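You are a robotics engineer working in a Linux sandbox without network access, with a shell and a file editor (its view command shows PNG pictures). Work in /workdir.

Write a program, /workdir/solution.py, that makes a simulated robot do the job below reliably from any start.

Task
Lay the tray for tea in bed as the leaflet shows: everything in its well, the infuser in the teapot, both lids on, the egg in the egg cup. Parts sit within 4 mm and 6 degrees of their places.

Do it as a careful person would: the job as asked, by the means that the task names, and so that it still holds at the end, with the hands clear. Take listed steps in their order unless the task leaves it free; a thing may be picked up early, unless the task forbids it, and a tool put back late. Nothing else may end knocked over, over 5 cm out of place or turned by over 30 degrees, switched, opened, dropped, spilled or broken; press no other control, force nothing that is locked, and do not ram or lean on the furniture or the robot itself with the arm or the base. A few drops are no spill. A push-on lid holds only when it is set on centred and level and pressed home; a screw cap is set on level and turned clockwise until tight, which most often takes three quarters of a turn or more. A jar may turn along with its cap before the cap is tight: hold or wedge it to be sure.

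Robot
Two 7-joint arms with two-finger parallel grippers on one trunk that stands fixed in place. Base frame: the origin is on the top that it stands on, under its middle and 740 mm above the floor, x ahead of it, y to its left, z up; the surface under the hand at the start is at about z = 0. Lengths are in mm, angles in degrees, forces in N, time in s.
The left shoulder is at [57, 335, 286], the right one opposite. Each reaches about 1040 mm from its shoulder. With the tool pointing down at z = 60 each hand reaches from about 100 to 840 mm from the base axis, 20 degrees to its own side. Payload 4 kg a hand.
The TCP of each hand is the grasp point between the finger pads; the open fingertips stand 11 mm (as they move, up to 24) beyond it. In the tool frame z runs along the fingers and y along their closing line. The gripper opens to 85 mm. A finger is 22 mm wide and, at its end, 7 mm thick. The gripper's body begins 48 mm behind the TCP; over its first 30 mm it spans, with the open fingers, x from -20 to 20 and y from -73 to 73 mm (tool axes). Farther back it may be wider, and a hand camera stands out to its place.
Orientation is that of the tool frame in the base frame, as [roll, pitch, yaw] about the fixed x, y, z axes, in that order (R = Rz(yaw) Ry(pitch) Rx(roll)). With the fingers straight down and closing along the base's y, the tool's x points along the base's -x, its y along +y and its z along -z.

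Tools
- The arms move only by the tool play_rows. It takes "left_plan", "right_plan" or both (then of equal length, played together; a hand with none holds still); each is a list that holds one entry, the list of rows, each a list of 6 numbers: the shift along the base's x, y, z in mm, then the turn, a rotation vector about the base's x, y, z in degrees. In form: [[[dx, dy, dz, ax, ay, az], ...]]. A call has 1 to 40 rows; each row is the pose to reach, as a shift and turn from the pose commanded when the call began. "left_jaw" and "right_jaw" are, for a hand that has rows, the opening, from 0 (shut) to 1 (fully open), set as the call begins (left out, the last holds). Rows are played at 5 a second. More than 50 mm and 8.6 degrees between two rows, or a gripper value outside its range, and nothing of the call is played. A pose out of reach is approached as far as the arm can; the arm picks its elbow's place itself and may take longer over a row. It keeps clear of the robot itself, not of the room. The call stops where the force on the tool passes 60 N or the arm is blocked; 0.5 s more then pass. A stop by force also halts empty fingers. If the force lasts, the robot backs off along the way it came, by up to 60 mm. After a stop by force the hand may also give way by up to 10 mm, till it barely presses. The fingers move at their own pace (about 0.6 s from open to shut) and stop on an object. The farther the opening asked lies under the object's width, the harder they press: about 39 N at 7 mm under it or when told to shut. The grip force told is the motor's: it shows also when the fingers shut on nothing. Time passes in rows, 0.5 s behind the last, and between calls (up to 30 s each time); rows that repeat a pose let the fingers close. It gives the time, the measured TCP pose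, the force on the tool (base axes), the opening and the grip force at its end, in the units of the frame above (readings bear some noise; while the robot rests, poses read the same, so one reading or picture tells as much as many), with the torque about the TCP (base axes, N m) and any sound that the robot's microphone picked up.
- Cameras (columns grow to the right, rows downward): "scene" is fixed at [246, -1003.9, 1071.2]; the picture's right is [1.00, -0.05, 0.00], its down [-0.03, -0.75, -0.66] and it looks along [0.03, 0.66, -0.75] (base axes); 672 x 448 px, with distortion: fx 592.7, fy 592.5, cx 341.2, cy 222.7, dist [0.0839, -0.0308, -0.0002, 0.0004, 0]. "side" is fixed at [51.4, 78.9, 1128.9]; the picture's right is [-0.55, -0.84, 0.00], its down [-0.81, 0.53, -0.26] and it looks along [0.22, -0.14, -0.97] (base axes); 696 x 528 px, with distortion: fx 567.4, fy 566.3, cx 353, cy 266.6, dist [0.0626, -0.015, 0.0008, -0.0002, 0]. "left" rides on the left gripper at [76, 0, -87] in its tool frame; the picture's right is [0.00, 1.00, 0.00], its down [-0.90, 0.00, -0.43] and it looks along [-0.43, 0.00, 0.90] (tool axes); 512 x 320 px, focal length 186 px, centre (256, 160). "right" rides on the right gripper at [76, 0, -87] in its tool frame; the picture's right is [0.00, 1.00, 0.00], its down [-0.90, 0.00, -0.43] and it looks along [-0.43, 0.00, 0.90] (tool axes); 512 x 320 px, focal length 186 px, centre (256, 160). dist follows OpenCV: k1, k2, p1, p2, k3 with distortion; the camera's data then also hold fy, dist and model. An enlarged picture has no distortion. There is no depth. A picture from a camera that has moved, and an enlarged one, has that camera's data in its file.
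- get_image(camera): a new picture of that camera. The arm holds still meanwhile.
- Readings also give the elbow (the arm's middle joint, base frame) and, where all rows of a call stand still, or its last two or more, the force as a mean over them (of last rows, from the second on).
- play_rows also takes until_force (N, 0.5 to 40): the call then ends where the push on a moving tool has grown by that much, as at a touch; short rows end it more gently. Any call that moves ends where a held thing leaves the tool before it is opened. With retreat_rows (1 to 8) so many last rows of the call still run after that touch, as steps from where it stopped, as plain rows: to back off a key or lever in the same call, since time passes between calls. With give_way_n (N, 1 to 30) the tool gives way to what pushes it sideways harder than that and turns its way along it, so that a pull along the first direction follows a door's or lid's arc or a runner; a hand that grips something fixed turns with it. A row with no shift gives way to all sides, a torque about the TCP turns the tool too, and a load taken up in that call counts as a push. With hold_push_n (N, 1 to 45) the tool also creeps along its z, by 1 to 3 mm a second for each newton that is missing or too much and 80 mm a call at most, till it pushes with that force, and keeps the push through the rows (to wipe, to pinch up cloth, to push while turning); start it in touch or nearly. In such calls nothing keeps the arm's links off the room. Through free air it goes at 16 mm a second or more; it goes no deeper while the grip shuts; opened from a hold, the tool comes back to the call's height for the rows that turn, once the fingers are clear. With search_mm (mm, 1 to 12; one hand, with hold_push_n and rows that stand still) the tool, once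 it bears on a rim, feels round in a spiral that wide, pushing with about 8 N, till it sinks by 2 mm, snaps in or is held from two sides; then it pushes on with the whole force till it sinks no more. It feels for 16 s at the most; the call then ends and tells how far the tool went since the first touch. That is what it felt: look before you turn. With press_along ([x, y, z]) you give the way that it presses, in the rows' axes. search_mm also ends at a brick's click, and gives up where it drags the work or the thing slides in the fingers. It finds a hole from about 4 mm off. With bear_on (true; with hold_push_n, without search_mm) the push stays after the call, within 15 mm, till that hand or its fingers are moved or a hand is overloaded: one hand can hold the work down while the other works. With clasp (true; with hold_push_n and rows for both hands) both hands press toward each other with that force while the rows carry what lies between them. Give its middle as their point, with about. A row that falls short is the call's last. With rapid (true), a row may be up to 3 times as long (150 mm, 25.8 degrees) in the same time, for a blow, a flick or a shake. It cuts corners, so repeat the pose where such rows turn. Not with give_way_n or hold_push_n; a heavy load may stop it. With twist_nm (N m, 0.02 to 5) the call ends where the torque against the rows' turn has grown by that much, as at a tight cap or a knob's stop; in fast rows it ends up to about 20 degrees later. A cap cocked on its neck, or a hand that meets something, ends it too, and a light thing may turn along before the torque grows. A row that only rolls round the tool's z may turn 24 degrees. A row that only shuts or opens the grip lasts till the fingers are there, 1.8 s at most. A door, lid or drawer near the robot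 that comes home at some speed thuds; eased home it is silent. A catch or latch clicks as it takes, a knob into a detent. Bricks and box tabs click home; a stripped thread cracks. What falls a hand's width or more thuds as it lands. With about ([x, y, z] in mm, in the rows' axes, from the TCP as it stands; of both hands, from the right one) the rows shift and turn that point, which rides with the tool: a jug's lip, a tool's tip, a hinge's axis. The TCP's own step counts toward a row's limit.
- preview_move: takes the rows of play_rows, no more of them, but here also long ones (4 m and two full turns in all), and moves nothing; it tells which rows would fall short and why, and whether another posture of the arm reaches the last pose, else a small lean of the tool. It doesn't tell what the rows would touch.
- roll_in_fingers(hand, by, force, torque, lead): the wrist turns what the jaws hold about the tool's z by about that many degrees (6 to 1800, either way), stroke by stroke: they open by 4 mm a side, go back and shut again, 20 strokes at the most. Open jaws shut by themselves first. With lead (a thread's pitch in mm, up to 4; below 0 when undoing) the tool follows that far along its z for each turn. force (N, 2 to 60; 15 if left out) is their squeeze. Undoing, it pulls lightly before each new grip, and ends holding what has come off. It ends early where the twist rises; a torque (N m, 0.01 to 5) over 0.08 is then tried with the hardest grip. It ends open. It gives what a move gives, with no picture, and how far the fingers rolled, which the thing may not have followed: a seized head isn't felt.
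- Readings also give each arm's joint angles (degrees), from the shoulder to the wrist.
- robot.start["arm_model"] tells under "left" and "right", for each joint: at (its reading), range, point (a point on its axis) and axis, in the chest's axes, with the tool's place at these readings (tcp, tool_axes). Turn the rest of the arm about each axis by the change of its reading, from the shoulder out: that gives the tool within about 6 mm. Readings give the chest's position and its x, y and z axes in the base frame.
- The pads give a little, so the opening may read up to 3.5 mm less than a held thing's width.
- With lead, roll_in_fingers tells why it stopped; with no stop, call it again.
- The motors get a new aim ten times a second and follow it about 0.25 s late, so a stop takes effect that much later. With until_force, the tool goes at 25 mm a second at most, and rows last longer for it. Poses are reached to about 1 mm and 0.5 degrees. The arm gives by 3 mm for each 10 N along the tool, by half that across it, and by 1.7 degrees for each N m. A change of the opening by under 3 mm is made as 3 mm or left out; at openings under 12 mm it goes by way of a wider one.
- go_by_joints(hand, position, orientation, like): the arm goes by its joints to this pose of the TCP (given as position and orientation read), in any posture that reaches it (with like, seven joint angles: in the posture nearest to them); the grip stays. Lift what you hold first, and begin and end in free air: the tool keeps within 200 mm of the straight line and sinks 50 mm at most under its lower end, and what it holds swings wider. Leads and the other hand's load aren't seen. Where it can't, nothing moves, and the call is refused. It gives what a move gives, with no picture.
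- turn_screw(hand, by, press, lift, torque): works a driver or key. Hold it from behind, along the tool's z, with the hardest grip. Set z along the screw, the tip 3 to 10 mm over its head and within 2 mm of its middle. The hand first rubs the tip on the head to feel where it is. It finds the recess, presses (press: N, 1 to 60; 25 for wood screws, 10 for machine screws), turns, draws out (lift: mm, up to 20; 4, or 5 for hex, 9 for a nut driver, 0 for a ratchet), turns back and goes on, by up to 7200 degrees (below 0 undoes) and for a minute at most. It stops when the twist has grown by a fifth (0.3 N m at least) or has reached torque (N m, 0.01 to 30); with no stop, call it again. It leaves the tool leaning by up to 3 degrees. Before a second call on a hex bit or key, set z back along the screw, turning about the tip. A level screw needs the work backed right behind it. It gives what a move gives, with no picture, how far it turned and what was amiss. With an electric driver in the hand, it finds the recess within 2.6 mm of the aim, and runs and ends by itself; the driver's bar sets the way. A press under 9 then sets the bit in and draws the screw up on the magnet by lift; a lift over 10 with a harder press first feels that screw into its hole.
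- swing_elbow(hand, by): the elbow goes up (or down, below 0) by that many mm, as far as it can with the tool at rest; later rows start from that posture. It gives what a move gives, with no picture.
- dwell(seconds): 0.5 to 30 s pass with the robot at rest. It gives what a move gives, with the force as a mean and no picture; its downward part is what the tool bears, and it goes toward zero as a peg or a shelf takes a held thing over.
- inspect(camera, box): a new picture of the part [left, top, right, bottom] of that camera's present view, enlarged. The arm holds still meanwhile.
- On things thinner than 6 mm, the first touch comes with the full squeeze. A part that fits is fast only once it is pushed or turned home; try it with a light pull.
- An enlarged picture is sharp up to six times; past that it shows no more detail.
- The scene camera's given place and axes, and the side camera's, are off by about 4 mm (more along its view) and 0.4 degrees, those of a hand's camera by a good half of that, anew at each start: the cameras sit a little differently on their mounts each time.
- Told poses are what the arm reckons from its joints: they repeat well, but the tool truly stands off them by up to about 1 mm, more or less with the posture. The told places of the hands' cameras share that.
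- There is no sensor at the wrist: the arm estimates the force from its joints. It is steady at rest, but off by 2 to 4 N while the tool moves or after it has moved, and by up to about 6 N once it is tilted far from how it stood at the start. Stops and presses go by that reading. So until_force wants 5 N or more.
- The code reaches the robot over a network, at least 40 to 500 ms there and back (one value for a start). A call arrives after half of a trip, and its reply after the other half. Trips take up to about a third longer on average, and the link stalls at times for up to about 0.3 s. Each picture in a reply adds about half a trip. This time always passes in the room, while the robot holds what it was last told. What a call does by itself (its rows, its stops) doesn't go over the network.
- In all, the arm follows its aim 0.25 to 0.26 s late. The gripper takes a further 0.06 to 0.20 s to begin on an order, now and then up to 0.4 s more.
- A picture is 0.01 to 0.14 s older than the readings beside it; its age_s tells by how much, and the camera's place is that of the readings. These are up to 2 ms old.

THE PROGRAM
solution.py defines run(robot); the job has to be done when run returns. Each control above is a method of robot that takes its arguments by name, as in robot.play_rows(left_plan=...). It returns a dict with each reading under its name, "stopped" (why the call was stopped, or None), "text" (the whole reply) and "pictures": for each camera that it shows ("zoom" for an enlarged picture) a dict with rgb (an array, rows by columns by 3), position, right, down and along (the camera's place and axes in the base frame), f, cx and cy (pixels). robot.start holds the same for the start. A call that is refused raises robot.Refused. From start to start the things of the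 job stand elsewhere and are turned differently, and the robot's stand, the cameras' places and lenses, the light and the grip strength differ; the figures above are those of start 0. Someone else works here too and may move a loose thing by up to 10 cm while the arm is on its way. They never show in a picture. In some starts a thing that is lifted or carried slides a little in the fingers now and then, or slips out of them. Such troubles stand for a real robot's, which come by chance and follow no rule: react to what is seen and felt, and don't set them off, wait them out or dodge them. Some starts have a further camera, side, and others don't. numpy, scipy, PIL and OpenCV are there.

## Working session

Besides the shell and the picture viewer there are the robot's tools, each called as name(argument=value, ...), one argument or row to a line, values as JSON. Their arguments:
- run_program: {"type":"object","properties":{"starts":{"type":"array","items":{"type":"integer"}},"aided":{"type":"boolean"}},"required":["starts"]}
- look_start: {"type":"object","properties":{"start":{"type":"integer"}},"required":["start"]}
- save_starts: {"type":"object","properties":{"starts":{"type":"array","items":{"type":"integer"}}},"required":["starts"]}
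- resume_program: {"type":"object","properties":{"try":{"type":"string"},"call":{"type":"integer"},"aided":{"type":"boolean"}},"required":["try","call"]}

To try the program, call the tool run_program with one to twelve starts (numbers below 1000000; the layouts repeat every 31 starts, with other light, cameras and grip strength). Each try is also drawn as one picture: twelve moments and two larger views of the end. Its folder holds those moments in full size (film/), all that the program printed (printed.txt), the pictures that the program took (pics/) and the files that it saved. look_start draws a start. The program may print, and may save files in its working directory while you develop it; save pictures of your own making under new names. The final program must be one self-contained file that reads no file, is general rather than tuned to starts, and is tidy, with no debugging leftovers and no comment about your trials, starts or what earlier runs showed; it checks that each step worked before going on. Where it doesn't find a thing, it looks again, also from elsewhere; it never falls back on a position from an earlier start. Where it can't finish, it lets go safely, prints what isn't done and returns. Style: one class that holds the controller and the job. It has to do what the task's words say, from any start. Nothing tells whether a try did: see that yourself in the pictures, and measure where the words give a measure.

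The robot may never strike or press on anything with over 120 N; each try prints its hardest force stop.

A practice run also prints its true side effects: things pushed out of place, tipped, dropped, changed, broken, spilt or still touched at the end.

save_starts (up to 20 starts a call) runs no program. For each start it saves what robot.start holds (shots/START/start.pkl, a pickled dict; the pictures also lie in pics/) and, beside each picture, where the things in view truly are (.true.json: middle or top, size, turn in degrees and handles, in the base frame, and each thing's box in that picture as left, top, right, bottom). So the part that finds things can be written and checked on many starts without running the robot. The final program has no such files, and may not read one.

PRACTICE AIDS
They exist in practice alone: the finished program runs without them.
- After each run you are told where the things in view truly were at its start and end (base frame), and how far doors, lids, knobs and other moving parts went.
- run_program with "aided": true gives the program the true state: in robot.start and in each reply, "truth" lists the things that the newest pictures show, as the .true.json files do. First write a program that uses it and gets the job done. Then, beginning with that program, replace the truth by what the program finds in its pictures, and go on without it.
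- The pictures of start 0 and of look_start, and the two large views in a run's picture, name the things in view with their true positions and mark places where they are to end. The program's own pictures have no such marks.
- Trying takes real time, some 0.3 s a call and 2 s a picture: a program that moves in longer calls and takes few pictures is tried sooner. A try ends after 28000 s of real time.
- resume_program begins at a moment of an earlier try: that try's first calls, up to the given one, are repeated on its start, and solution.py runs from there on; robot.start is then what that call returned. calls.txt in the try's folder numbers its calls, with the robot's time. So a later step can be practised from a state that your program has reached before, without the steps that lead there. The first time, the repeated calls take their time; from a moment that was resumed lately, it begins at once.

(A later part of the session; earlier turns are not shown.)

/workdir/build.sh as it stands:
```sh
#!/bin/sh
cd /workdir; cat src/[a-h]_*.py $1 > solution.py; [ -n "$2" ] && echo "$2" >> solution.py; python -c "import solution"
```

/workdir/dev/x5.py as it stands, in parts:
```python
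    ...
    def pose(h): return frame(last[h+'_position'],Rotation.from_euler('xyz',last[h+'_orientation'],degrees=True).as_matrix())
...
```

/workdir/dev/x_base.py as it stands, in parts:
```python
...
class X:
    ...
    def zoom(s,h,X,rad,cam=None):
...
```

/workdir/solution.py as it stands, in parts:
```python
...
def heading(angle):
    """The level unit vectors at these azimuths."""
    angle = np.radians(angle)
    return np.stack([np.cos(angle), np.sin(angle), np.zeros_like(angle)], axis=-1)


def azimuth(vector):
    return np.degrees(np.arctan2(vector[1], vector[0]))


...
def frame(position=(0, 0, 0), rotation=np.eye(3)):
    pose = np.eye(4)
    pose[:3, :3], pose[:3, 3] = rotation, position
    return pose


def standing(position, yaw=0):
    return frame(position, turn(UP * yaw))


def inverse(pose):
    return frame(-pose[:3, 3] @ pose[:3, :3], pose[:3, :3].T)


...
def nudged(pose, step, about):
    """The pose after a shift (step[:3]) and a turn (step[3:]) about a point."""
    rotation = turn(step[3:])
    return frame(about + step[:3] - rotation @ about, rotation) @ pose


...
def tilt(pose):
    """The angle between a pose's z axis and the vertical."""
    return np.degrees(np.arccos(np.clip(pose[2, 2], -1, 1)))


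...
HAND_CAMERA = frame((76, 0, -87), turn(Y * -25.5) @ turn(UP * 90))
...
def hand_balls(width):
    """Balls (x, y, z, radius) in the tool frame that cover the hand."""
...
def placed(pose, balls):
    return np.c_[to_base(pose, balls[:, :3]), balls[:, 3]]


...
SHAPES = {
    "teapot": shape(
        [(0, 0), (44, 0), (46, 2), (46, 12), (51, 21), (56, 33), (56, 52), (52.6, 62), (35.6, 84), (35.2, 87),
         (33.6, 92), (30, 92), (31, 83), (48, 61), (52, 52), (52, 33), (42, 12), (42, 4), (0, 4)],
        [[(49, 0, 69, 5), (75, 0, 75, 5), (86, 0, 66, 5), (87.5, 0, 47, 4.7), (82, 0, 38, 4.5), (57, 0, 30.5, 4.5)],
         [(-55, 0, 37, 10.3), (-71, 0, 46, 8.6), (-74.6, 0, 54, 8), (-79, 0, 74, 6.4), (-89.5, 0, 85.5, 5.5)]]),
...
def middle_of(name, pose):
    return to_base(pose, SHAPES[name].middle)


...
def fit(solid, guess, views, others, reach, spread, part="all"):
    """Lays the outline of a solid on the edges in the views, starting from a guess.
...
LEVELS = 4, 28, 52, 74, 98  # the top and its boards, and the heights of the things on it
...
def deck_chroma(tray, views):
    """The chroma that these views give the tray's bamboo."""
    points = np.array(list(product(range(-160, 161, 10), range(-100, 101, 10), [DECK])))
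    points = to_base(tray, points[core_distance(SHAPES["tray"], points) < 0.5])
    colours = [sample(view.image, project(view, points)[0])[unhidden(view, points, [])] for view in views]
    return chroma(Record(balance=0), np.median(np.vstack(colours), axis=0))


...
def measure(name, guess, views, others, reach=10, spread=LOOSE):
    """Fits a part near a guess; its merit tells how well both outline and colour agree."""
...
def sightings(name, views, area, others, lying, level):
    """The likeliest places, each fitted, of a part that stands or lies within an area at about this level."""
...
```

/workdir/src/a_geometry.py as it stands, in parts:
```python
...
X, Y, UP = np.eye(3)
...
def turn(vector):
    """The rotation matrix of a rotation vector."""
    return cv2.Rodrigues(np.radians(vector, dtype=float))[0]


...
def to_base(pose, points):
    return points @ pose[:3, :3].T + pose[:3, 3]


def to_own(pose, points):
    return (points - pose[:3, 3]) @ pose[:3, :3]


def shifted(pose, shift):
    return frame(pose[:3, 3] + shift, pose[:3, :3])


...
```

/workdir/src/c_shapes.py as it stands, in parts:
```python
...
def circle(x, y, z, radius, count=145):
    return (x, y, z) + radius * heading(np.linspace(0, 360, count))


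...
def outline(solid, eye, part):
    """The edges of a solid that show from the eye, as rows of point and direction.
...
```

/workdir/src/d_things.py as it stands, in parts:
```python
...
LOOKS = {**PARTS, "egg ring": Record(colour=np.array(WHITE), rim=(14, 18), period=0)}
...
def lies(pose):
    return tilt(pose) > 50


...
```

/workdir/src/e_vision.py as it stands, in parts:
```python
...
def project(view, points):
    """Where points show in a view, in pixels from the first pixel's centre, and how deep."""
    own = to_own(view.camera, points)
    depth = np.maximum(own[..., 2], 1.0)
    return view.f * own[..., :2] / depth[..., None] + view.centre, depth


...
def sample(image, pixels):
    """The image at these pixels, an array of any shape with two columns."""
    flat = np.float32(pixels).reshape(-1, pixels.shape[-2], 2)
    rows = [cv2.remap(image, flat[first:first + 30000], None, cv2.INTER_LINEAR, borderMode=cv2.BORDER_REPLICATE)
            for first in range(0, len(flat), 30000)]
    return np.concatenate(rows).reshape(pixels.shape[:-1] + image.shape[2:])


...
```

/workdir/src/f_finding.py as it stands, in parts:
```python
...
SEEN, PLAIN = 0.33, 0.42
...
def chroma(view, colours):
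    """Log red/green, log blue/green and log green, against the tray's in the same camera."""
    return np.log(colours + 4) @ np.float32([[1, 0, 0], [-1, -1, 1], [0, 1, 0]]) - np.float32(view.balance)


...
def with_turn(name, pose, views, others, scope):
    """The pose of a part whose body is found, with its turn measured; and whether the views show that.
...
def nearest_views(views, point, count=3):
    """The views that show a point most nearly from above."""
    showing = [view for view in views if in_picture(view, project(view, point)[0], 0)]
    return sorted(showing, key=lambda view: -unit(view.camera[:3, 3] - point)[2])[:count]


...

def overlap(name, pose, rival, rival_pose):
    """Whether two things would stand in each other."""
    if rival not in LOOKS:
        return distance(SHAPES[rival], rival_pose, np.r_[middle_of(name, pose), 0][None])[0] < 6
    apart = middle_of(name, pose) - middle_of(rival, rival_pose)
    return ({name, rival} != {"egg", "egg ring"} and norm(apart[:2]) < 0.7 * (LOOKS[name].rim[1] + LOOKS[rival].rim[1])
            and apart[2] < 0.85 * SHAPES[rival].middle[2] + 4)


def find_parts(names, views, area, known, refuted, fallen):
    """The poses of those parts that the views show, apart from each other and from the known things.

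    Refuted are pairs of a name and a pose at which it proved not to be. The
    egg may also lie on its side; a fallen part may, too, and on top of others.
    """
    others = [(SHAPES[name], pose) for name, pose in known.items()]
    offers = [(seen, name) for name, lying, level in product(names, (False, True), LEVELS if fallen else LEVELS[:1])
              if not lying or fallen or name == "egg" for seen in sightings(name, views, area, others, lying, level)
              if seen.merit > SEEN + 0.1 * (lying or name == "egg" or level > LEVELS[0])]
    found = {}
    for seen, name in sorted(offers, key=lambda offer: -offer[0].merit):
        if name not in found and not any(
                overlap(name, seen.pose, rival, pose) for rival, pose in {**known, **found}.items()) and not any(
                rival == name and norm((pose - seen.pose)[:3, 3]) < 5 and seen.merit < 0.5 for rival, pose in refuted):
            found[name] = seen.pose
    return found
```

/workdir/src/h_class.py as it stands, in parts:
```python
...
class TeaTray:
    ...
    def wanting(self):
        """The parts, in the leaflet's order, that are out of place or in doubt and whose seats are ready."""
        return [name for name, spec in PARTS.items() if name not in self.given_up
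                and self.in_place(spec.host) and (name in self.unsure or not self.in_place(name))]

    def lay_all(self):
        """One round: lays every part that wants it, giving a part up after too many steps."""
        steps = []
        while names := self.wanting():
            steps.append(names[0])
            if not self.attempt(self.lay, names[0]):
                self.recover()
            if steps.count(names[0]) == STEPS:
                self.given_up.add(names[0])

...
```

View /workdir/dev/m2002b.png

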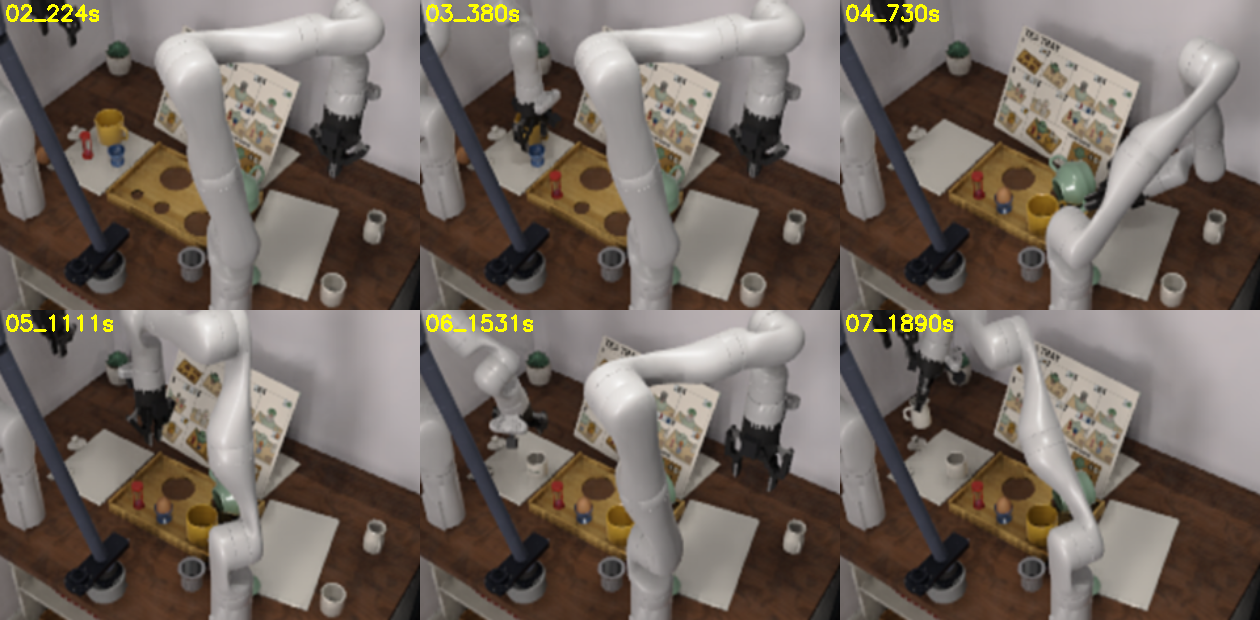

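```bash
cd /workdir && cat dev/lib.py | head -40; cat > dev/t_slant.py <<'E'
import sys,json,time; sys.path.insert(0,'/workdir')
from solution import *
import solution as S
np.set_printoptions(precision=1,suppress=True,linewidth=180)
def load(n,run='034_start2002'):
    j=json.load(open(f'/workdir/runs/{run}/pics/{n}_zoom.json')); im=cv2.imread(f'/workdir/runs/{run}/pics/{n}_zoom.png')[...,::-1]
    told=frame(j['position'],Rotation.from_matrix(np.transpose([j['right'],j['down'],j['along']])).as_matrix())
    tool=told@inverse(HAND_CAMERA); f=placed(tool,hand_balls(0))
    return Record(hand='right',tool=tool,image=np.float32(im),told=told,camera=told,f=j['f'],centre=np.array([j['cx'],j['cy']])-.5,robot=f[f[:,3]<23]+(0,0,0,1.2),balance=np.zeros(3))
views=[load(n) for n in ('063','066','068')]
tray=fit(SHAPES['tray'],standing((313,-15,0),-90),views,[],8,(4,4,.5,.1,.1,2)); print(tray.pose[:3,3],azimuth(tray.pose[:,0]),tray.score)
b=deck_chroma(tray.pose,views)
for v in views: v.balance=b
others=[(SHAPES['tray'],tray.pose)]
if __name__=='__main__':
  area=np.array([200,-380,580,0])
  for lying,level in product((False,True),LEVELS):
    t=time.time()
    r=sightings('teapot',views,area,others,lying,level)
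    for s in sorted(r,key=lambda s:-s.merit)[:2]: print(lying,level,middle_of('teapot',s.pose),'tilt %.0f s%.2f c%.2f m%.2f'%(tilt(s.pose),s.score,s.colour,s.merit))
    print('  %.1f s'%(time.time()-t))
  best=[]
  for side,lean in product(range(0,360,60),(0,20,35)):
    g=nudged(standing((390,-185,25)),np.r_[0,0,0,heading(side+90)*lean],np.array([390,-185,71.]))
    s=measure('teapot',g,views,others,20,(10,10,10,12,12,6)); best.append(s)
    print(side,lean,middle_of('teapot',s.pose),'tilt %.0f az %.0f s%.2f c%.2f m%.2f'%(tilt(s.pose),azimuth(s.pose[:,2]),s.score,s.colour,s.merit))
E
python dev/t_slant.py
```

```text
import sys,glob,json,time,os
sys.path.insert(0,'/workdir/dev')
from common import load,truth,pic,sheet
for _f in sorted(glob.glob('/workdir/src/[a-g]_*.py')): exec(compile(open(_f).read(),_f,'exec'))
np.set_printoptions(precision=2,suppress=True,linewidth=170)
NAMES={'teapot':'small green teapot','infuser':'steel infuser','teapot lid':'green teapot lid','sugar pot':'white sugar pot','milk jug':'white milk jug','sugar lid':'white sugar lid','timer':'red sand timer','egg cup':'blue egg cup','egg':'boiled egg','cup':'yellow cup','tray':'bamboo bed tray','leaflet':'tea tray leaflet'}
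OFF={'milk jug':9,'cup':14.5}
def true_pose(T,n):
    t=T[NAMES[n]]; return standing(t['centre'],t['yaw'])@frame((0,-OFF.get(n,0),-t['size'][2]/2))
def mkview(path,width=None,err=np.eye(4)):
    p=pic(path); R=np.stack([p['right'],p['down'],p['along']],1); u,_,v=np.linalg.svd(R); cam=frame(p['position'],u@v)
    tool=cam@inverse(HAND_CAMERA)
    return Record(image=np.float32(p['rgb']),camera=cam@err,told=cam,f=p['f'],centre=np.array([p['cx'],p['cy']])-.5,robot=placed(tool,hand_balls(85. if width is None else width))+(0,0,0,1.5),tool=tool,path=path)
def overlay(view,items,others=(),k=2,crop=None,part='all',gain=1):
    im=cv2.resize(np.uint8(np.clip(view.image[:,:,::-1]*gain,0,255)),None,fx=k,fy=k,interpolation=cv2.INTER_CUBIC); allp=[]
    for i,(solid,pose) in enumerate(items):
        L=outline(solid,to_own(pose,view.camera[:3,3]),part); P=to_base(pose,L[:,:3]); P=P[unhidden(view,P,list(others)+items[:i]+items[i+1:])]
        for u in (project(view,P)[0]+.5)*k-.5: cv2.circle(im,tuple(np.int32(u*16)),int(9*k/2),(255,0,255),-1,cv2.LINE_AA,4); allp.append(u)
    if crop and allp:
        a=np.int32(np.maximum(np.min(allp,0)-crop,0)); b=np.int32(np.max(allp,0)+crop); im=im[a[1]:b[1],a[0]:b[0]]
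    return im
def survey(run):
    d=json.load(open(run+'/shots.json')); fs=sorted(glob.glob(run+'/pics/*zoom.png')); V=[]
    for f,s in zip(fs,d['shots']):
        v=mkview(f[:-4]); v.hand=s['hand']; v.tool=np.array(s['tool']); V.append(v)
    return V,d['truth']
RUNS=sorted(glob.glob('/workdir/runs/009_*')+glob.glob('/workdir/runs/010_*'),key=lambda r:int(r.split('start')[1]))
def adj(pose,about):
    "maps a step in pose's own axes (about its origin) to a base step about a point"
    R=pose[:3,:3]; d=about-pose[:3,3]; K=np.array([[0,d[2],-d[1]],[-d[2],0,d[0]],[d[1],-d[0],0]])
    return np.block([[R,K@R*np.pi/180],[np.zeros((3,3)),R]])
def own(step): return frame(step[:3],turn(step[3:]))
def orbit(run):
    d=json.load(open(run+'/shots.json')); fs=sorted(glob.glob(run+'/pics/*zoom.png')); V=[]; assert len(fs)==len(d['shots']),(len(fs),len(d['shots']))
    for f,s in zip(fs,d['shots']):
        v=mkview(f[:-4],s['width'],np.array(d['mounts'][s['hand']])); v.hand=s['hand']; v.tag=s['tag']; V.append(v)
    return V,{n:np.array(p) for n,p in d['things'].items()},d['truth']
import pickle
def shots(run):
    "views of a harness run (lazy)"
[315.9 -13.3   0. ] -90.03976880041776 0.5401999256560412
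False 4 [ 369.2 -146.7   53.7] tilt 4 s0.26 c0.46 m0.24
False 4 [ 387.5 -186.6   52.7] tilt 3 s0.20 c0.41 m0.17
  1.2 s
False 28 [ 363.5 -138.6   66.6] tilt 1 s0.28 c0.44 m0.26
False 28 [ 362.1 -140.9   60.7] tilt 3 s0.26 c0.44 m0.24
  2.6 s
False 52 [ 385.9 -149.1  100.7] tilt 2 s0.22 c0.41 m0.19
False 52 [ 374.7 -152.7   80.7] tilt 8 s0.19 c0.43 m0.17
  0.7 s
  0.1 s
  0.1 s
True 4 [ 377.2 -157.8  121.9] tilt 83 s0.23 c0.44 m0.21
True 4 [ 382.9 -162.5  100.5] tilt 96 s0.23 c0.40 m0.20
  6.6 s
True 28 [ 391.1 -162.1  110.7] tilt 94 s0.26 c0.36 m0.21
True 28 [ 391.2 -161.   113.1] tilt 95 s0.25 c0.34 m0.19
  5.6 s
True 52 [ 376.  -147.7  149.1] tilt 89 s0.25 c0.28 m0.16
True 52 [ 381.2 -147.5  130. ] tilt 100 s0.25 c0.27 m0.16
  1.4 s
  1.1 s
  1.2 s
0 0 [ 385.4 -180.    71.1] tilt 13 az 48 s0.21 c0.44 m0.19
0 20 [ 383.4 -178.6   76.7] tilt 22 az 36 s0.21 c0.44 m0.20
0 35 [ 379.4 -177.3   69.8] tilt 26 az 19 s0.19 c0.42 m0.17
60 0 [ 385.4 -180.    71.1] tilt 13 az 48 s0.21 c0.44 m0.19
60 20 [ 385.8 -179.3   71.5] tilt 14 az 48 s0.22 c0.44 m0.19
60 35 [ 393.2 -177.5   66.7] tilt 37 az 51 s0.20 c0.33 m0.15
120 0 [ 385.4 -180.    71.1] tilt 13 az 48 s0.21 c0.44 m0.19
120 20 [ 387.4 -174.8   77.9] tilt 3 az 143 s0.20 c0.42 m0.17
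120 35 [ 390.3 -175.4   62. ] tilt 55 az 125 s0.26 c0.48 m0.25
180 0 [ 385.4 -180.    71.1] tilt 13 az 48 s0.21 c0.44 m0.19
180 20 [ 389.3 -169.8   82.6] tilt 7 az -173 s0.22 c0.42 m0.19
180 35 [ 391.  -182.6   54.2] tilt 49 az 170 s0.20 c0.43 m0.17
240 0 [ 385.4 -180.    71.1] tilt 13 az 48 s0.21 c0.44 m0.19
240 20 [ 391.  -181.8   70.5] tilt 15 az -107 s0.18 c0.34 m0.13
240 35 [ 385.1 -185.7   74. ] tilt 41 az -113 s0.21 c0.34 m0.15
300 0 [ 385.4 -180.    71.1] tilt 13 az 48 s0.21 c0.44 m0.19
300 20 [ 389.8 -184.    72.6] tilt 21 az -51 s0.19 c0.33 m0.14
300 35 [ 392.5 -181.4   71. ] tilt 34 az -55 s0.21 c0.34 m0.15
```

```bash
cd /workdir && cat > dev/t_slant2.py <<'E'
import sys; sys.path.insert(0,'/workdir/dev')
from t_slant import *
area=np.array([200,-380,580,0])
r=[s for level in LEVELS for s in sightings('teapot',views,area,others,False,level)]
r=sorted(r,key=lambda s:-s.merit)[:4]
allb=[]
for s0 in r:
    top=to_base(s0.pose,UP*92); print('from',top,'%.2f'%s0.merit); t=time.time()
    for side in range(0,360,60):
        g=nudged(standing(top-UP*92),np.r_[0,0,0,heading(side)*25],top)
        s=measure('teapot',g,views,others,16,(8,8,8,12,12,6)); allb.append(s)
        print('   ',side,middle_of('teapot',s.pose),'tilt %.0f az %.0f s%.2f c%.2f m%.2f'%(tilt(s.pose),azimuth(s.pose[:,2]),s.score,s.colour,s.merit))
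    print(time.time()-t)
s=max(allb,key=lambda s:s.merit)
for _ in range(2):
    s=measure('teapot',s.pose,views,others); print(middle_of('teapot',s.pose),'tilt %.0f az %.0f s%.2f c%.2f m%.2f'%(tilt(s.pose),azimuth(s.pose[:,2]),s.score,s.colour,s.merit))
p,sure=with_turn('teapot',s.pose,views,others,180); print(sure,azimuth(p[:,0]))
ims=[]
for v in views:
    im=cv2.resize(np.uint8(v.image[...,::-1]),None,fx=2,fy=2)
    L=outline(SHAPES['teapot'],to_own(p,v.camera[:3,3]),'all'); u=(project(v,to_base(p,L[:,:3]))[0]+.5)*2
    for q in u: cv2.circle(im,tuple(np.int32(q)),1,(255,0,255),-1)
    c=np.int32(u.mean(0)); im=cv2.copyMakeBorder(im,220,220,220,220,0); ims.append(im[c[1]+20:c[1]+420,c[0]+20:c[0]+420])
cv2.imwrite('/workdir/dev/o.png',np.hstack(ims))
E
python dev/t_slant2.py
```

```text
[315.9 -13.3   0. ] -90.03976880041776 0.5401999256560412
from [ 363.2 -139.4  112.6] 0.26
    0 [ 361.3 -119.    69.4] tilt 28 az -84 s0.24 c0.37 m0.19
    60 [ 352.3 -134.6   70.3] tilt 22 az -33 s0.24 c0.40 m0.20
    120 [ 356.5 -154.3   73.6] tilt 24 az 68 s0.32 c0.51 m0.32
    180 [ 363.2 -157.1   71.1] tilt 25 az 90 s0.45 c0.49 m0.45
    240 [ 373.2 -152.8   71.2] tilt 23 az 125 s0.31 c0.50 m0.31
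    300 [ 377.7 -135.    67.1] tilt 18 az -162 s0.24 c0.41 m0.21
1.0673797130584717
from [ 364.5 -142.1  106.6] 0.24
    0 [ 362.6 -123.8   66.8] tilt 21 az -87 s0.24 c0.37 m0.19
    60 [ 354.  -133.4   62.5] tilt 11 az -25 s0.25 c0.43 m0.22
    120 [ 363.2 -157.    71.1] tilt 25 az 90 s0.45 c0.49 m0.45
    180 [ 363.3 -157.2   70.9] tilt 25 az 90 s0.45 c0.49 m0.45
    240 [ 376.2 -154.8   69.7] tilt 27 az 129 s0.32 c0.50 m0.32
    300 [ 377.4 -135.4   66.5] tilt 18 az -164 s0.25 c0.41 m0.21
1.0995104312896729
from [ 366.8 -145.2   99.6] 0.24
    0 [ 365.7 -124.2   58.1] tilt 21 az -93 s0.23 c0.39 m0.19
    60 [ 352.4 -136.3   56.3] tilt 15 az -27 s0.23 c0.43 m0.21
    120 [ 363.2 -157.1   71. ] tilt 25 az 90 s0.45 c0.49 m0.45
    180 [ 363.3 -157.3   70.7] tilt 25 az 90 s0.45 c0.49 m0.45
    240 [ 381.1 -155.8   63.9] tilt 28 az 139 s0.29 c0.48 m0.28
    300 [ 376.9 -138.1   62. ] tilt 17 az -165 s0.25 c0.42 m0.22
1.0334646701812744
from [ 384.2 -170.1  128.6] 0.20
    0 [ 389.3 -145.9   83.7] tilt 33 az -81 s0.20 c0.32 m0.14
    60 [ 367.6 -162.6   75.3] tilt 35 az -42 s0.30 c0.42 m0.26
    120 [ 359.8 -173.3   90.7] tilt 20 az 26 s0.19 c0.38 m0.15
    180 [ 382.9 -184.    79.4] tilt 13 az 97 s0.19 c0.41 m0.16
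    240 [ 407.5 -179.9   88.1] tilt 26 az 158 s0.16 c0.38 m0.13
    300 [ 395.3 -161.3   83.6] tilt 18 az -139 s0.20 c0.37 m0.16
0.9162154197692871
[ 363.2 -157.1   71.2] tilt 25 az 90 s0.45 c0.49 m0.45
[ 363.2 -157.    71.2] tilt 25 az 90 s0.45 c0.49 m0.45
False -2.0538901458191683
```

View /workdir/dev/o.png

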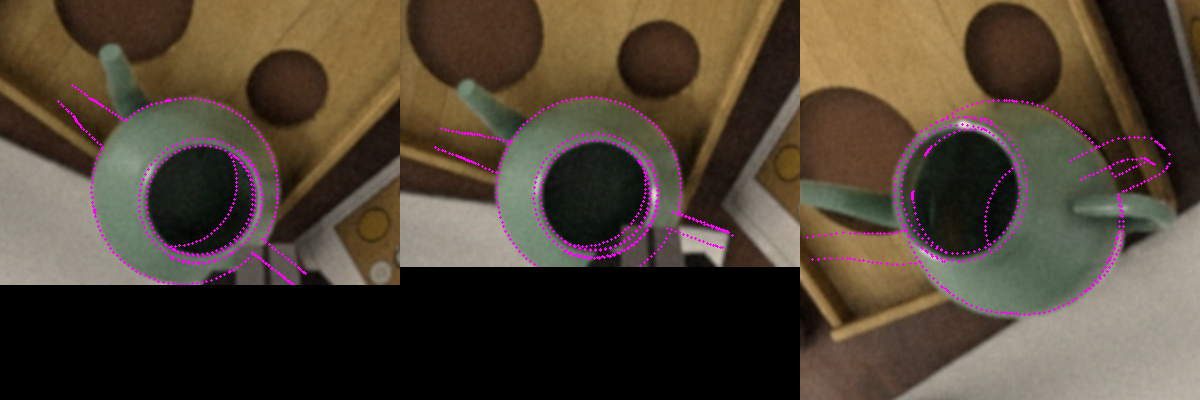

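```bash
cd /workdir && python - <<'E'
import cv2, numpy as np, glob, re
calls=[l.split() for l in open('runs/034_start2002/calls.txt')]
insp=[(int(c[0]),float(c[1])) for c in calls if c[3]=='inspect']
fs=sorted(glob.glob('runs/034_start2002/pics/*zoom.png'),key=lambda f:int(re.findall(r'(\d+)_zoom',f)[0]))
print(len(insp),len(fs))
sel=[(c,t,f) for (c,t),f in zip(insp,fs) if 590<t<860]
print(len(sel)); sel=sel[::max(1,len(sel)//30)][:30]
ims=[]
for c,t,f in sel:
    im=cv2.resize(cv2.imread(f),(256,160)); cv2.putText(im,'%d %.0fs'%(c,t),(5,15),0,0.5,(0,255,255),2); ims.append(im)
ims+= [np.zeros_like(ims[0])]*(-len(ims)%5)
cv2.imwrite('dev/m2002c.png',np.vstack([np.hstack(ims[i:i+5]) for i in range(0,len(ims),5)]))
E
```

```text
903 903
65
```

View /workdir/dev/m2002c.png

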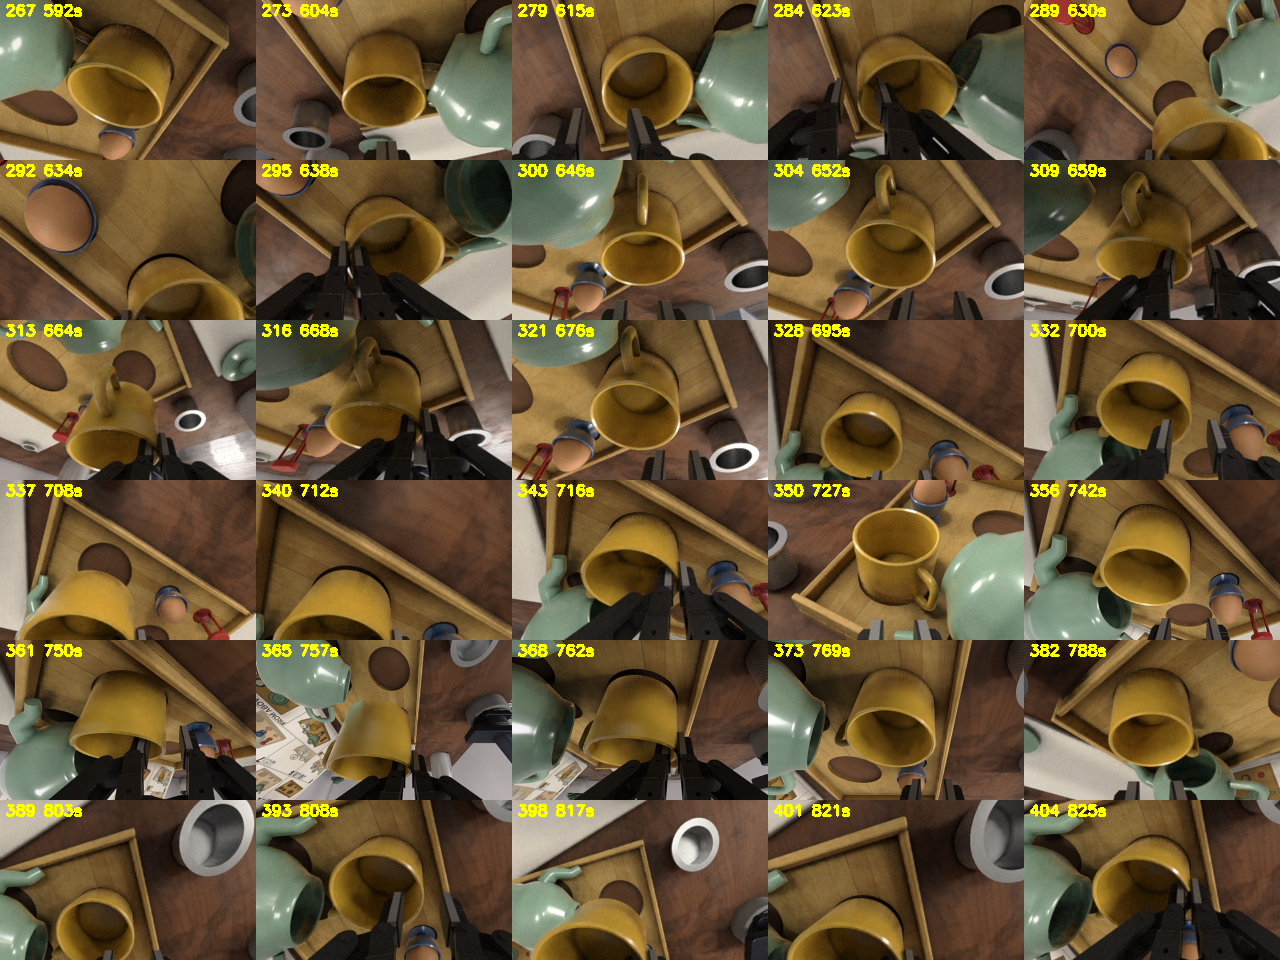

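```bash
cd /workdir && python - <<'E'
import cv2, numpy as np, glob, re, json
calls=[l.split() for l in open('runs/034_start2002/calls.txt')]
insp=[(int(c[0]),float(c[1])) for c in calls if c[3]=='inspect']
fs=sorted(glob.glob('runs/034_start2002/pics/*zoom.png'),key=lambda f:int(re.findall(r'(\d+)_zoom',f)[0]))
sel=[]
for (c,t),f in zip(insp,fs):
    j=json.load(open(f[:-3]+'json'))
    if 380<t<1200 and abs(j['f']-312.4)<2 and j['position'][2]>385: sel.append((c,t,f))
sel=sel[:30]; ims=[]
for c,t,f in sel:
    im=cv2.resize(cv2.imread(f),(256,160)); cv2.putText(im,'%s %.0fs'%(f.split('/')[-1][:-9],t),(5,15),0,0.5,(0,255,255),2); ims.append(im)
sel=[(c,t,f) for (c,t),f in zip(insp,fs) if 520<t<590][:15]
for c,t,f in sel:
    im=cv2.resize(cv2.imread(f),(256,160)); cv2.putText(im,'%s %.0fs'%(f.split('/')[-1][:-9],t),(5,15),0,0.5,(255,255,0),2); ims.append(im)
ims+= [np.zeros_like(ims[0])]*(-len(ims)%5)
cv2.imwrite('dev/m2002c.png',np.vstack([np.hstack(ims[i:i+5]) for i in range(0,len(ims),5)]))
E
```

```text
(no output)
```

View /workdir/dev/m2002c.png

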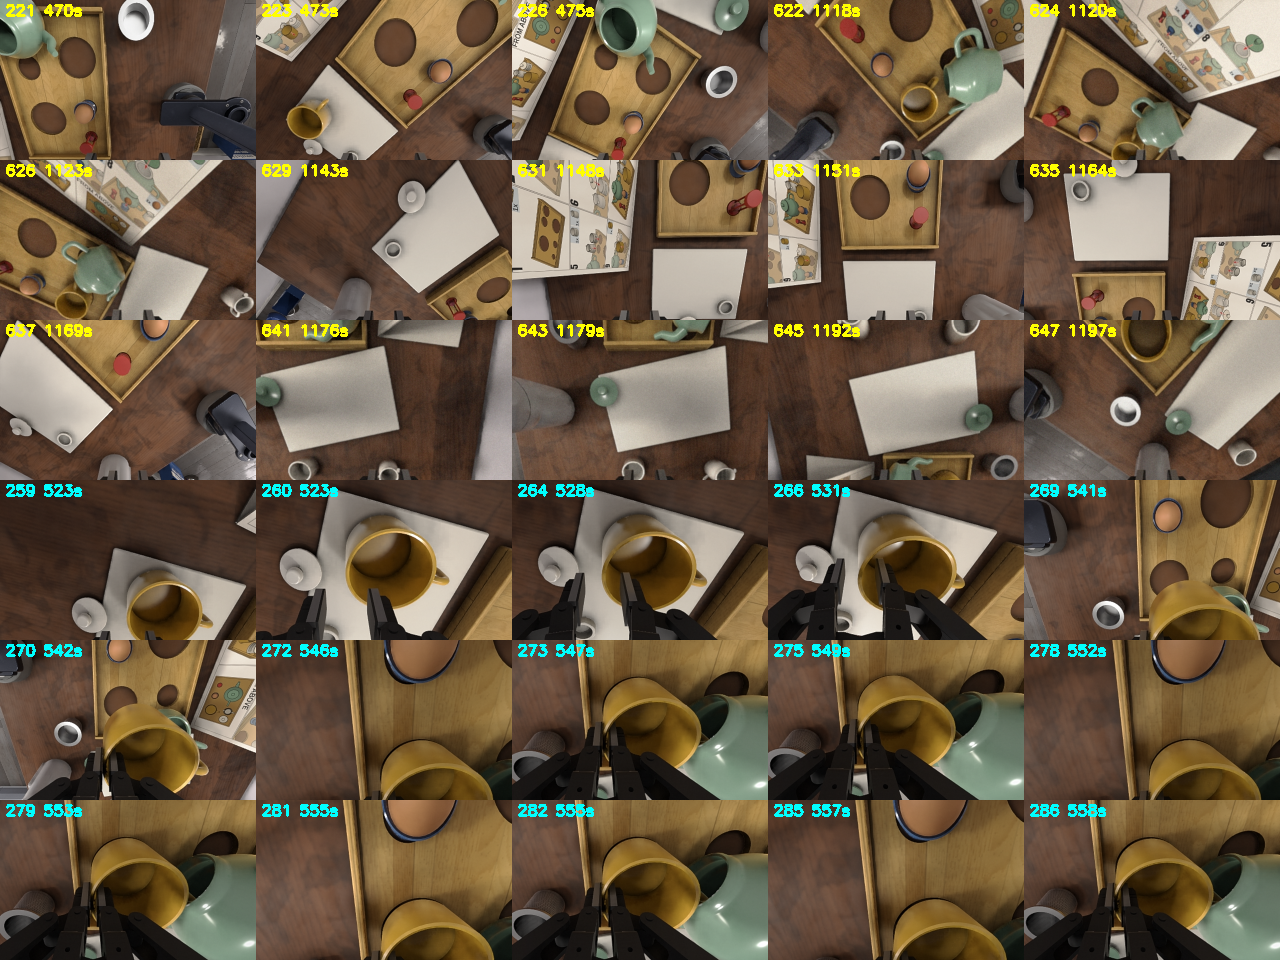

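```bash
cd /workdir && cat dev/ed.py && python - <<'E'
exec(open('/workdir/dev/ed.py').read())
s=open('/workdir/src/f_finding.py').read()
s=s.replace('''def overlap(name, pose, rival, rival_pose):''','''def aslant(name, pose, views, others):
    """Fits of a part that leans away from a pose to any side, as it does when it has come to rest on an edge."""
    pivot = middle_of(name, pose) if lies(pose) else to_base(pose, UP * LOOKS[name].rim[0])
    guesses = [nudged(pose, np.r_[0, 0, 0, 25 * pose[:3, :3] @ axis], pivot) for axis in heading(range(0, 360, 60))]
    return [measure(name, guess, nearest_views(views, pivot), others, 16, (8, 8, 8, 12, 12, 6)) for guess in guesses]


def overlap(name, pose, rival, rival_pose):''')
old=s[s.index('    offers = [(seen, name) for name, lying, level'):s.index('    found = {}\n    for seen, name in sorted(offers')]
new='''    offers = []
    for name, lying in product(names, (False, True)):
        if not lying or fallen or name == "egg":
            fits = [(seen, lying or name == "egg" or level > LEVELS[0]) for level in (LEVELS if fallen else LEVELS[:1])
                    for seen in sightings(name, views, area, others, lying, level)]
            for likely, _ in sorted(fits, key=lambda each: -each[0].merit)[:3 * fallen]:
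                fits += [(seen, True) for seen in aslant(name, likely.pose, views, others)]
            offers += [(seen, name) for seen, unusual in fits if seen.merit > SEEN + 0.1 * unusual]
'''
s=s.replace(old,new).replace("a fallen part may, too, and on top of others.","a fallen part may, too, or lean, or lie on others.")
open('/workdir/src/f_finding.py','w').write(s)
s=open('/workdir/src/h_class.py').read()
s=s.replace('''        """One round: lays every part that wants it, giving a part up after too many steps."""
        steps = []
        while names := self.wanting():''','''        """One round: lays every part that wants it, giving a part up after too many steps.

        It ends where a lost part isn't found again, since that may lie in the way of the rest.
        """
        steps = []
        while (names := self.wanting()) and not self.lost & self.given_up:''')
open('/workdir/src/h_class.py','w').write(s)
E
./build.sh && cat > dev/t_slant3.py <<'E'
import sys; sys.path.insert(0,'/workdir/dev')
from t_slant import *
area=np.array([200,-380,580,0])
for names,known in ((('063','066','068'),{}),(('622','624','626'),{'cup':standing((278,-105,6),-74)})):
    vs=[load(n) for n in names]; b=deck_chroma(tray.pose,vs)
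    for v in vs: v.balance=b
    known={**known,'tray':tray.pose}; oth=[(SHAPES[n],p) for n,p in known.items()]
    t=time.time(); f=find_parts(['teapot'],vs,area,known,[],True); print(names,{k:(middle_of(k,p),tilt(p)) for k,p in f.items()},'%.1f s'%(time.time()-t))
    for lying in (0,1):
        r=sorted([s for level in LEVELS for s in sightings('teapot',vs,area,oth,lying,level)],key=lambda s:-s.merit)[:3]
        for s0 in r:
            s=max(aslant('teapot',s0.pose,vs,oth),key=lambda s:s.merit)
            print('  ',lying,middle_of('teapot',s0.pose),'tilt %.0f m%.2f ->'%(tilt(s0.pose),s0.merit),middle_of('teapot',s.pose),'tilt %.0f az %.0f s%.2f c%.2f m%.2f'%(tilt(s.pose),azimuth(s.pose[:,2]),s.score,s.colour,s.merit))
E
python dev/t_slant3.py
```

```text
def sub(path,old,new,count=1):
    s=open(path).read(); assert s.count(old)>=1,(path,old[:60]); open(path,'w').write(s.replace(old,new,count))
def between(path,a,b,new):
    s=open(path).read(); i=s.index(a); j=s.index(b,i) if b else len(s); open(path,'w').write(s[:i]+new+s[j:])
A,B,C,D,E,F,H=['/workdir/src/'+n+'.py' for n in 'a_geometry b_arm c_shapes d_things e_vision f_finding h_class'.split()]
[315.9 -13.3   0. ] -90.03976880041776 0.5401999256560412
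('063', '066', '068') {'teapot': (array([ 363.3, -157.2,   70.9]), np.float64(24.837001714428446))} 34.5 s
   0 [ 363.5 -138.6   66.6] tilt 1 m0.26 -> [ 363.3 -157.2   71. ] tilt 25 az 90 s0.45 c0.49 m0.45
   0 [ 362.1 -140.9   60.7] tilt 3 m0.24 -> [ 363.3 -157.2   70.9] tilt 25 az 90 s0.45 c0.49 m0.45
   0 [ 369.2 -146.7   53.7] tilt 4 m0.24 -> [ 363.3 -157.2   70.8] tilt 25 az 90 s0.45 c0.49 m0.45
   1 [ 391.1 -162.1  110.7] tilt 94 m0.21 -> [ 389.4 -165.1  109.9] tilt 90 az -90 s0.26 c0.38 m0.21
   1 [ 377.2 -157.8  121.9] tilt 83 m0.21 -> [ 384.9 -154.9  113. ] tilt 71 az 132 s0.24 c0.43 m0.22
   1 [ 382.9 -162.5  100.5] tilt 96 m0.20 -> [ 381.7 -165.3  102.9] tilt 70 az 121 s0.26 c0.47 m0.25
('622', '624', '626') {} 32.5 s
   0 [ 390.5 -133.3   76.5] tilt 9 m0.12 -> [ 386.3 -131.    76.9] tilt 33 az -22 s0.22 c0.29 m0.15
   0 [ 370.  -144.7   45.6] tilt 13 m0.11 -> [ 380.5 -140.8   49.2] tilt 31 az -128 s0.21 c0.25 m0.12
   0 [ 384.4 -144.2   61.3] tilt 10 m0.11 -> [ 383.4 -130.    71.1] tilt 33 az -91 s0.23 c0.27 m0.14
   1 [ 394.1 -116.9  104.4] tilt 90 m0.12 -> [ 387.1 -108.9  107.5] tilt 60 az -29 s0.20 c0.22 m0.11
   1 [ 393.  -126.7   92.4] tilt 94 m0.11 -> [ 384.6 -133.7   80.4] tilt 74 az -111 s0.26 c0.26 m0.16
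   1 [410.3 -98.6 143.6] tilt 97 m0.11 -> [ 400.1 -100.   142.7] tilt 122 az -9 s0.23 c0.11 m0.09
```

```bash
cd /workdir && cat > dev/t_slant4.py <<'E'
import sys; sys.path.insert(0,'/workdir/dev')
from t_slant import *
for names,mid in ((('063','066','068'),(363,-157,71)),(('622','624','626'),(380,-129,69))):
    vs=[load(n) for n in names]; b=deck_chroma(tray.pose,vs)
    for v in vs:
        v.balance=b
        pts=np.array(mid)+np.c_[45*heading(np.arange(0,360,10))[:,:2],np.zeros(36)]
        c=chroma(v,sample(v.image,project(v,pts)[0])); print(names,np.round(np.percentile(c,[25,50,75],axis=0),2).tolist())
oth=others+[(SHAPES['cup'],standing((278,-105,6),-74))]
r=[]
for side,slope in product(range(0,360,30),(70,95)):
    g=shifted(frame(rotation=turn(heading(side+90)*slope))@frame(-SHAPES['teapot'].middle),np.array(mid))
    r.append(measure('teapot',g,vs,oth,16,(8,8,8,12,12,12)))
for s in sorted(r,key=lambda s:-s.score)[:4]: print(middle_of('teapot',s.pose),'tilt %.0f az %.0f s%.2f c%.2f m%.2f'%(tilt(s.pose),azimuth(s.pose[:,2]),s.score,s.colour,s.merit))
E
python dev/t_slant4.py; ./build.sh dev/harness.py
```

```text
[315.9 -13.3   0. ] -90.03976880041776 0.5401999256560412
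('063', '066', '068') [[-0.38, 0.26, -0.24], [-0.36, 0.34, 0.0], [-0.31, 0.37, 0.15]]
('063', '066', '068') [[-0.36, 0.26, -0.26], [-0.34, 0.32, -0.09], [-0.27, 0.37, 0.16]]
('063', '066', '068') [[-0.41, 0.23, -0.93], [-0.37, 0.3, -0.15], [-0.33, 0.36, -0.07]]
('622', '624', '626') [[-0.36, 0.26, -0.27], [-0.33, 0.33, 0.17], [-0.31, 0.35, 0.32]]
('622', '624', '626') [[-0.33, 0.29, -0.09], [-0.31, 0.34, 0.04], [-0.28, 0.37, 0.14]]
('622', '624', '626') [[-0.33, 0.29, -0.15], [-0.3, 0.32, 0.01], [-0.28, 0.35, 0.17]]
[ 383.1 -129.7   70.9] tilt 96 az 153 s0.45 c0.29 m0.30
[ 390.2 -133.4   71.7] tilt 72 az -23 s0.30 c0.22 m0.17
[ 386.8 -131.4   67.8] tilt 89 az -30 s0.28 c0.22 m0.16
[ 390.7 -132.    70.2] tilt 73 az -9 s0.28 c0.22 m0.16
```

run_program(
  starts=[2002],
  aided=true,
)

```text
start 2002: the program ran to its end; ended at 607 s after 307 calls; force stops 0; side effects: none; picture: runs/035_start2002/film.png
truly, at the start (base frame, mm): bamboo bed tray middle [313.0, -15.0, 18.0], turned -90.0 degrees; small green teapot middle [389.0, -277.0, 54.0], turned 12.0 degrees; yellow cup middle [390.0, 300.0, 42.0], turned 180.0 degrees; white milk jug middle [482.0, -502.0, 34.0], turned 124.0 degrees; white sugar pot middle [260.0, -491.0, 25.0], turned 41.0 degrees; blue egg cup middle [318.0, 230.0, 31.0], turned 180.0 degrees; red sand timer middle [288.0, 317.0, 47.0], turned 89.0 degrees; steel infuser middle [127.0, -171.0, 28.0], turned -142.0 degrees; green teapot lid middle [189.0, -294.0, 24.0], turned 166.0 degrees; white sugar lid middle [338.0, 407.0, 20.0], turned 92.0 degrees; boiled egg middle [204.0, 406.0, 27.0], turned 8.0 degrees; tea tray leaflet middle [582.0, 27.0, 133.0], turned -96.0 degrees; white china board middle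 [347.0, -320.0, 4.0], turned 12.0 degrees; white egg board middle [318.0, 290.0, 10.0], turned -90.0 degrees; succulent middle [670.0, 515.0, 53.0], turned -160.0 degrees
truly, at the end (base frame, mm): bamboo bed tray middle [313.0, -15.0, 18.0], turned -90.0 degrees; small green teapot middle [359.0, 48.0, 52.0], turned -89.0 degrees; yellow cup middle [275.0, -103.0, 40.0], turned -90.0 degrees; white milk jug middle [388.0, -83.0, 40.0], turned -89.0 degrees; white sugar pot middle [375.0, -151.0, 31.0], turned -91.0 degrees; blue egg cup middle [246.0, 16.0, 29.0], turned 135.0 degrees; red sand timer middle [248.0, 99.0, 45.0], turned 31.0 degrees; steel infuser middle [359.0, 46.0, 74.0], turned -112.0 degrees; green teapot lid middle [359.0, 46.0, 110.0], turned -149.0 degrees; white sugar lid middle [375.0, -151.0, 65.0], turned -13.0 degrees; boiled egg middle [248.0, 16.0, 53.0], turned -46.0 degrees; white egg board middle [318.0, 290.0, 10.0], turned -90.0 degrees; white china board middle [347.0, -320.0, 4.0], turned 12.0 degrees
[]
```

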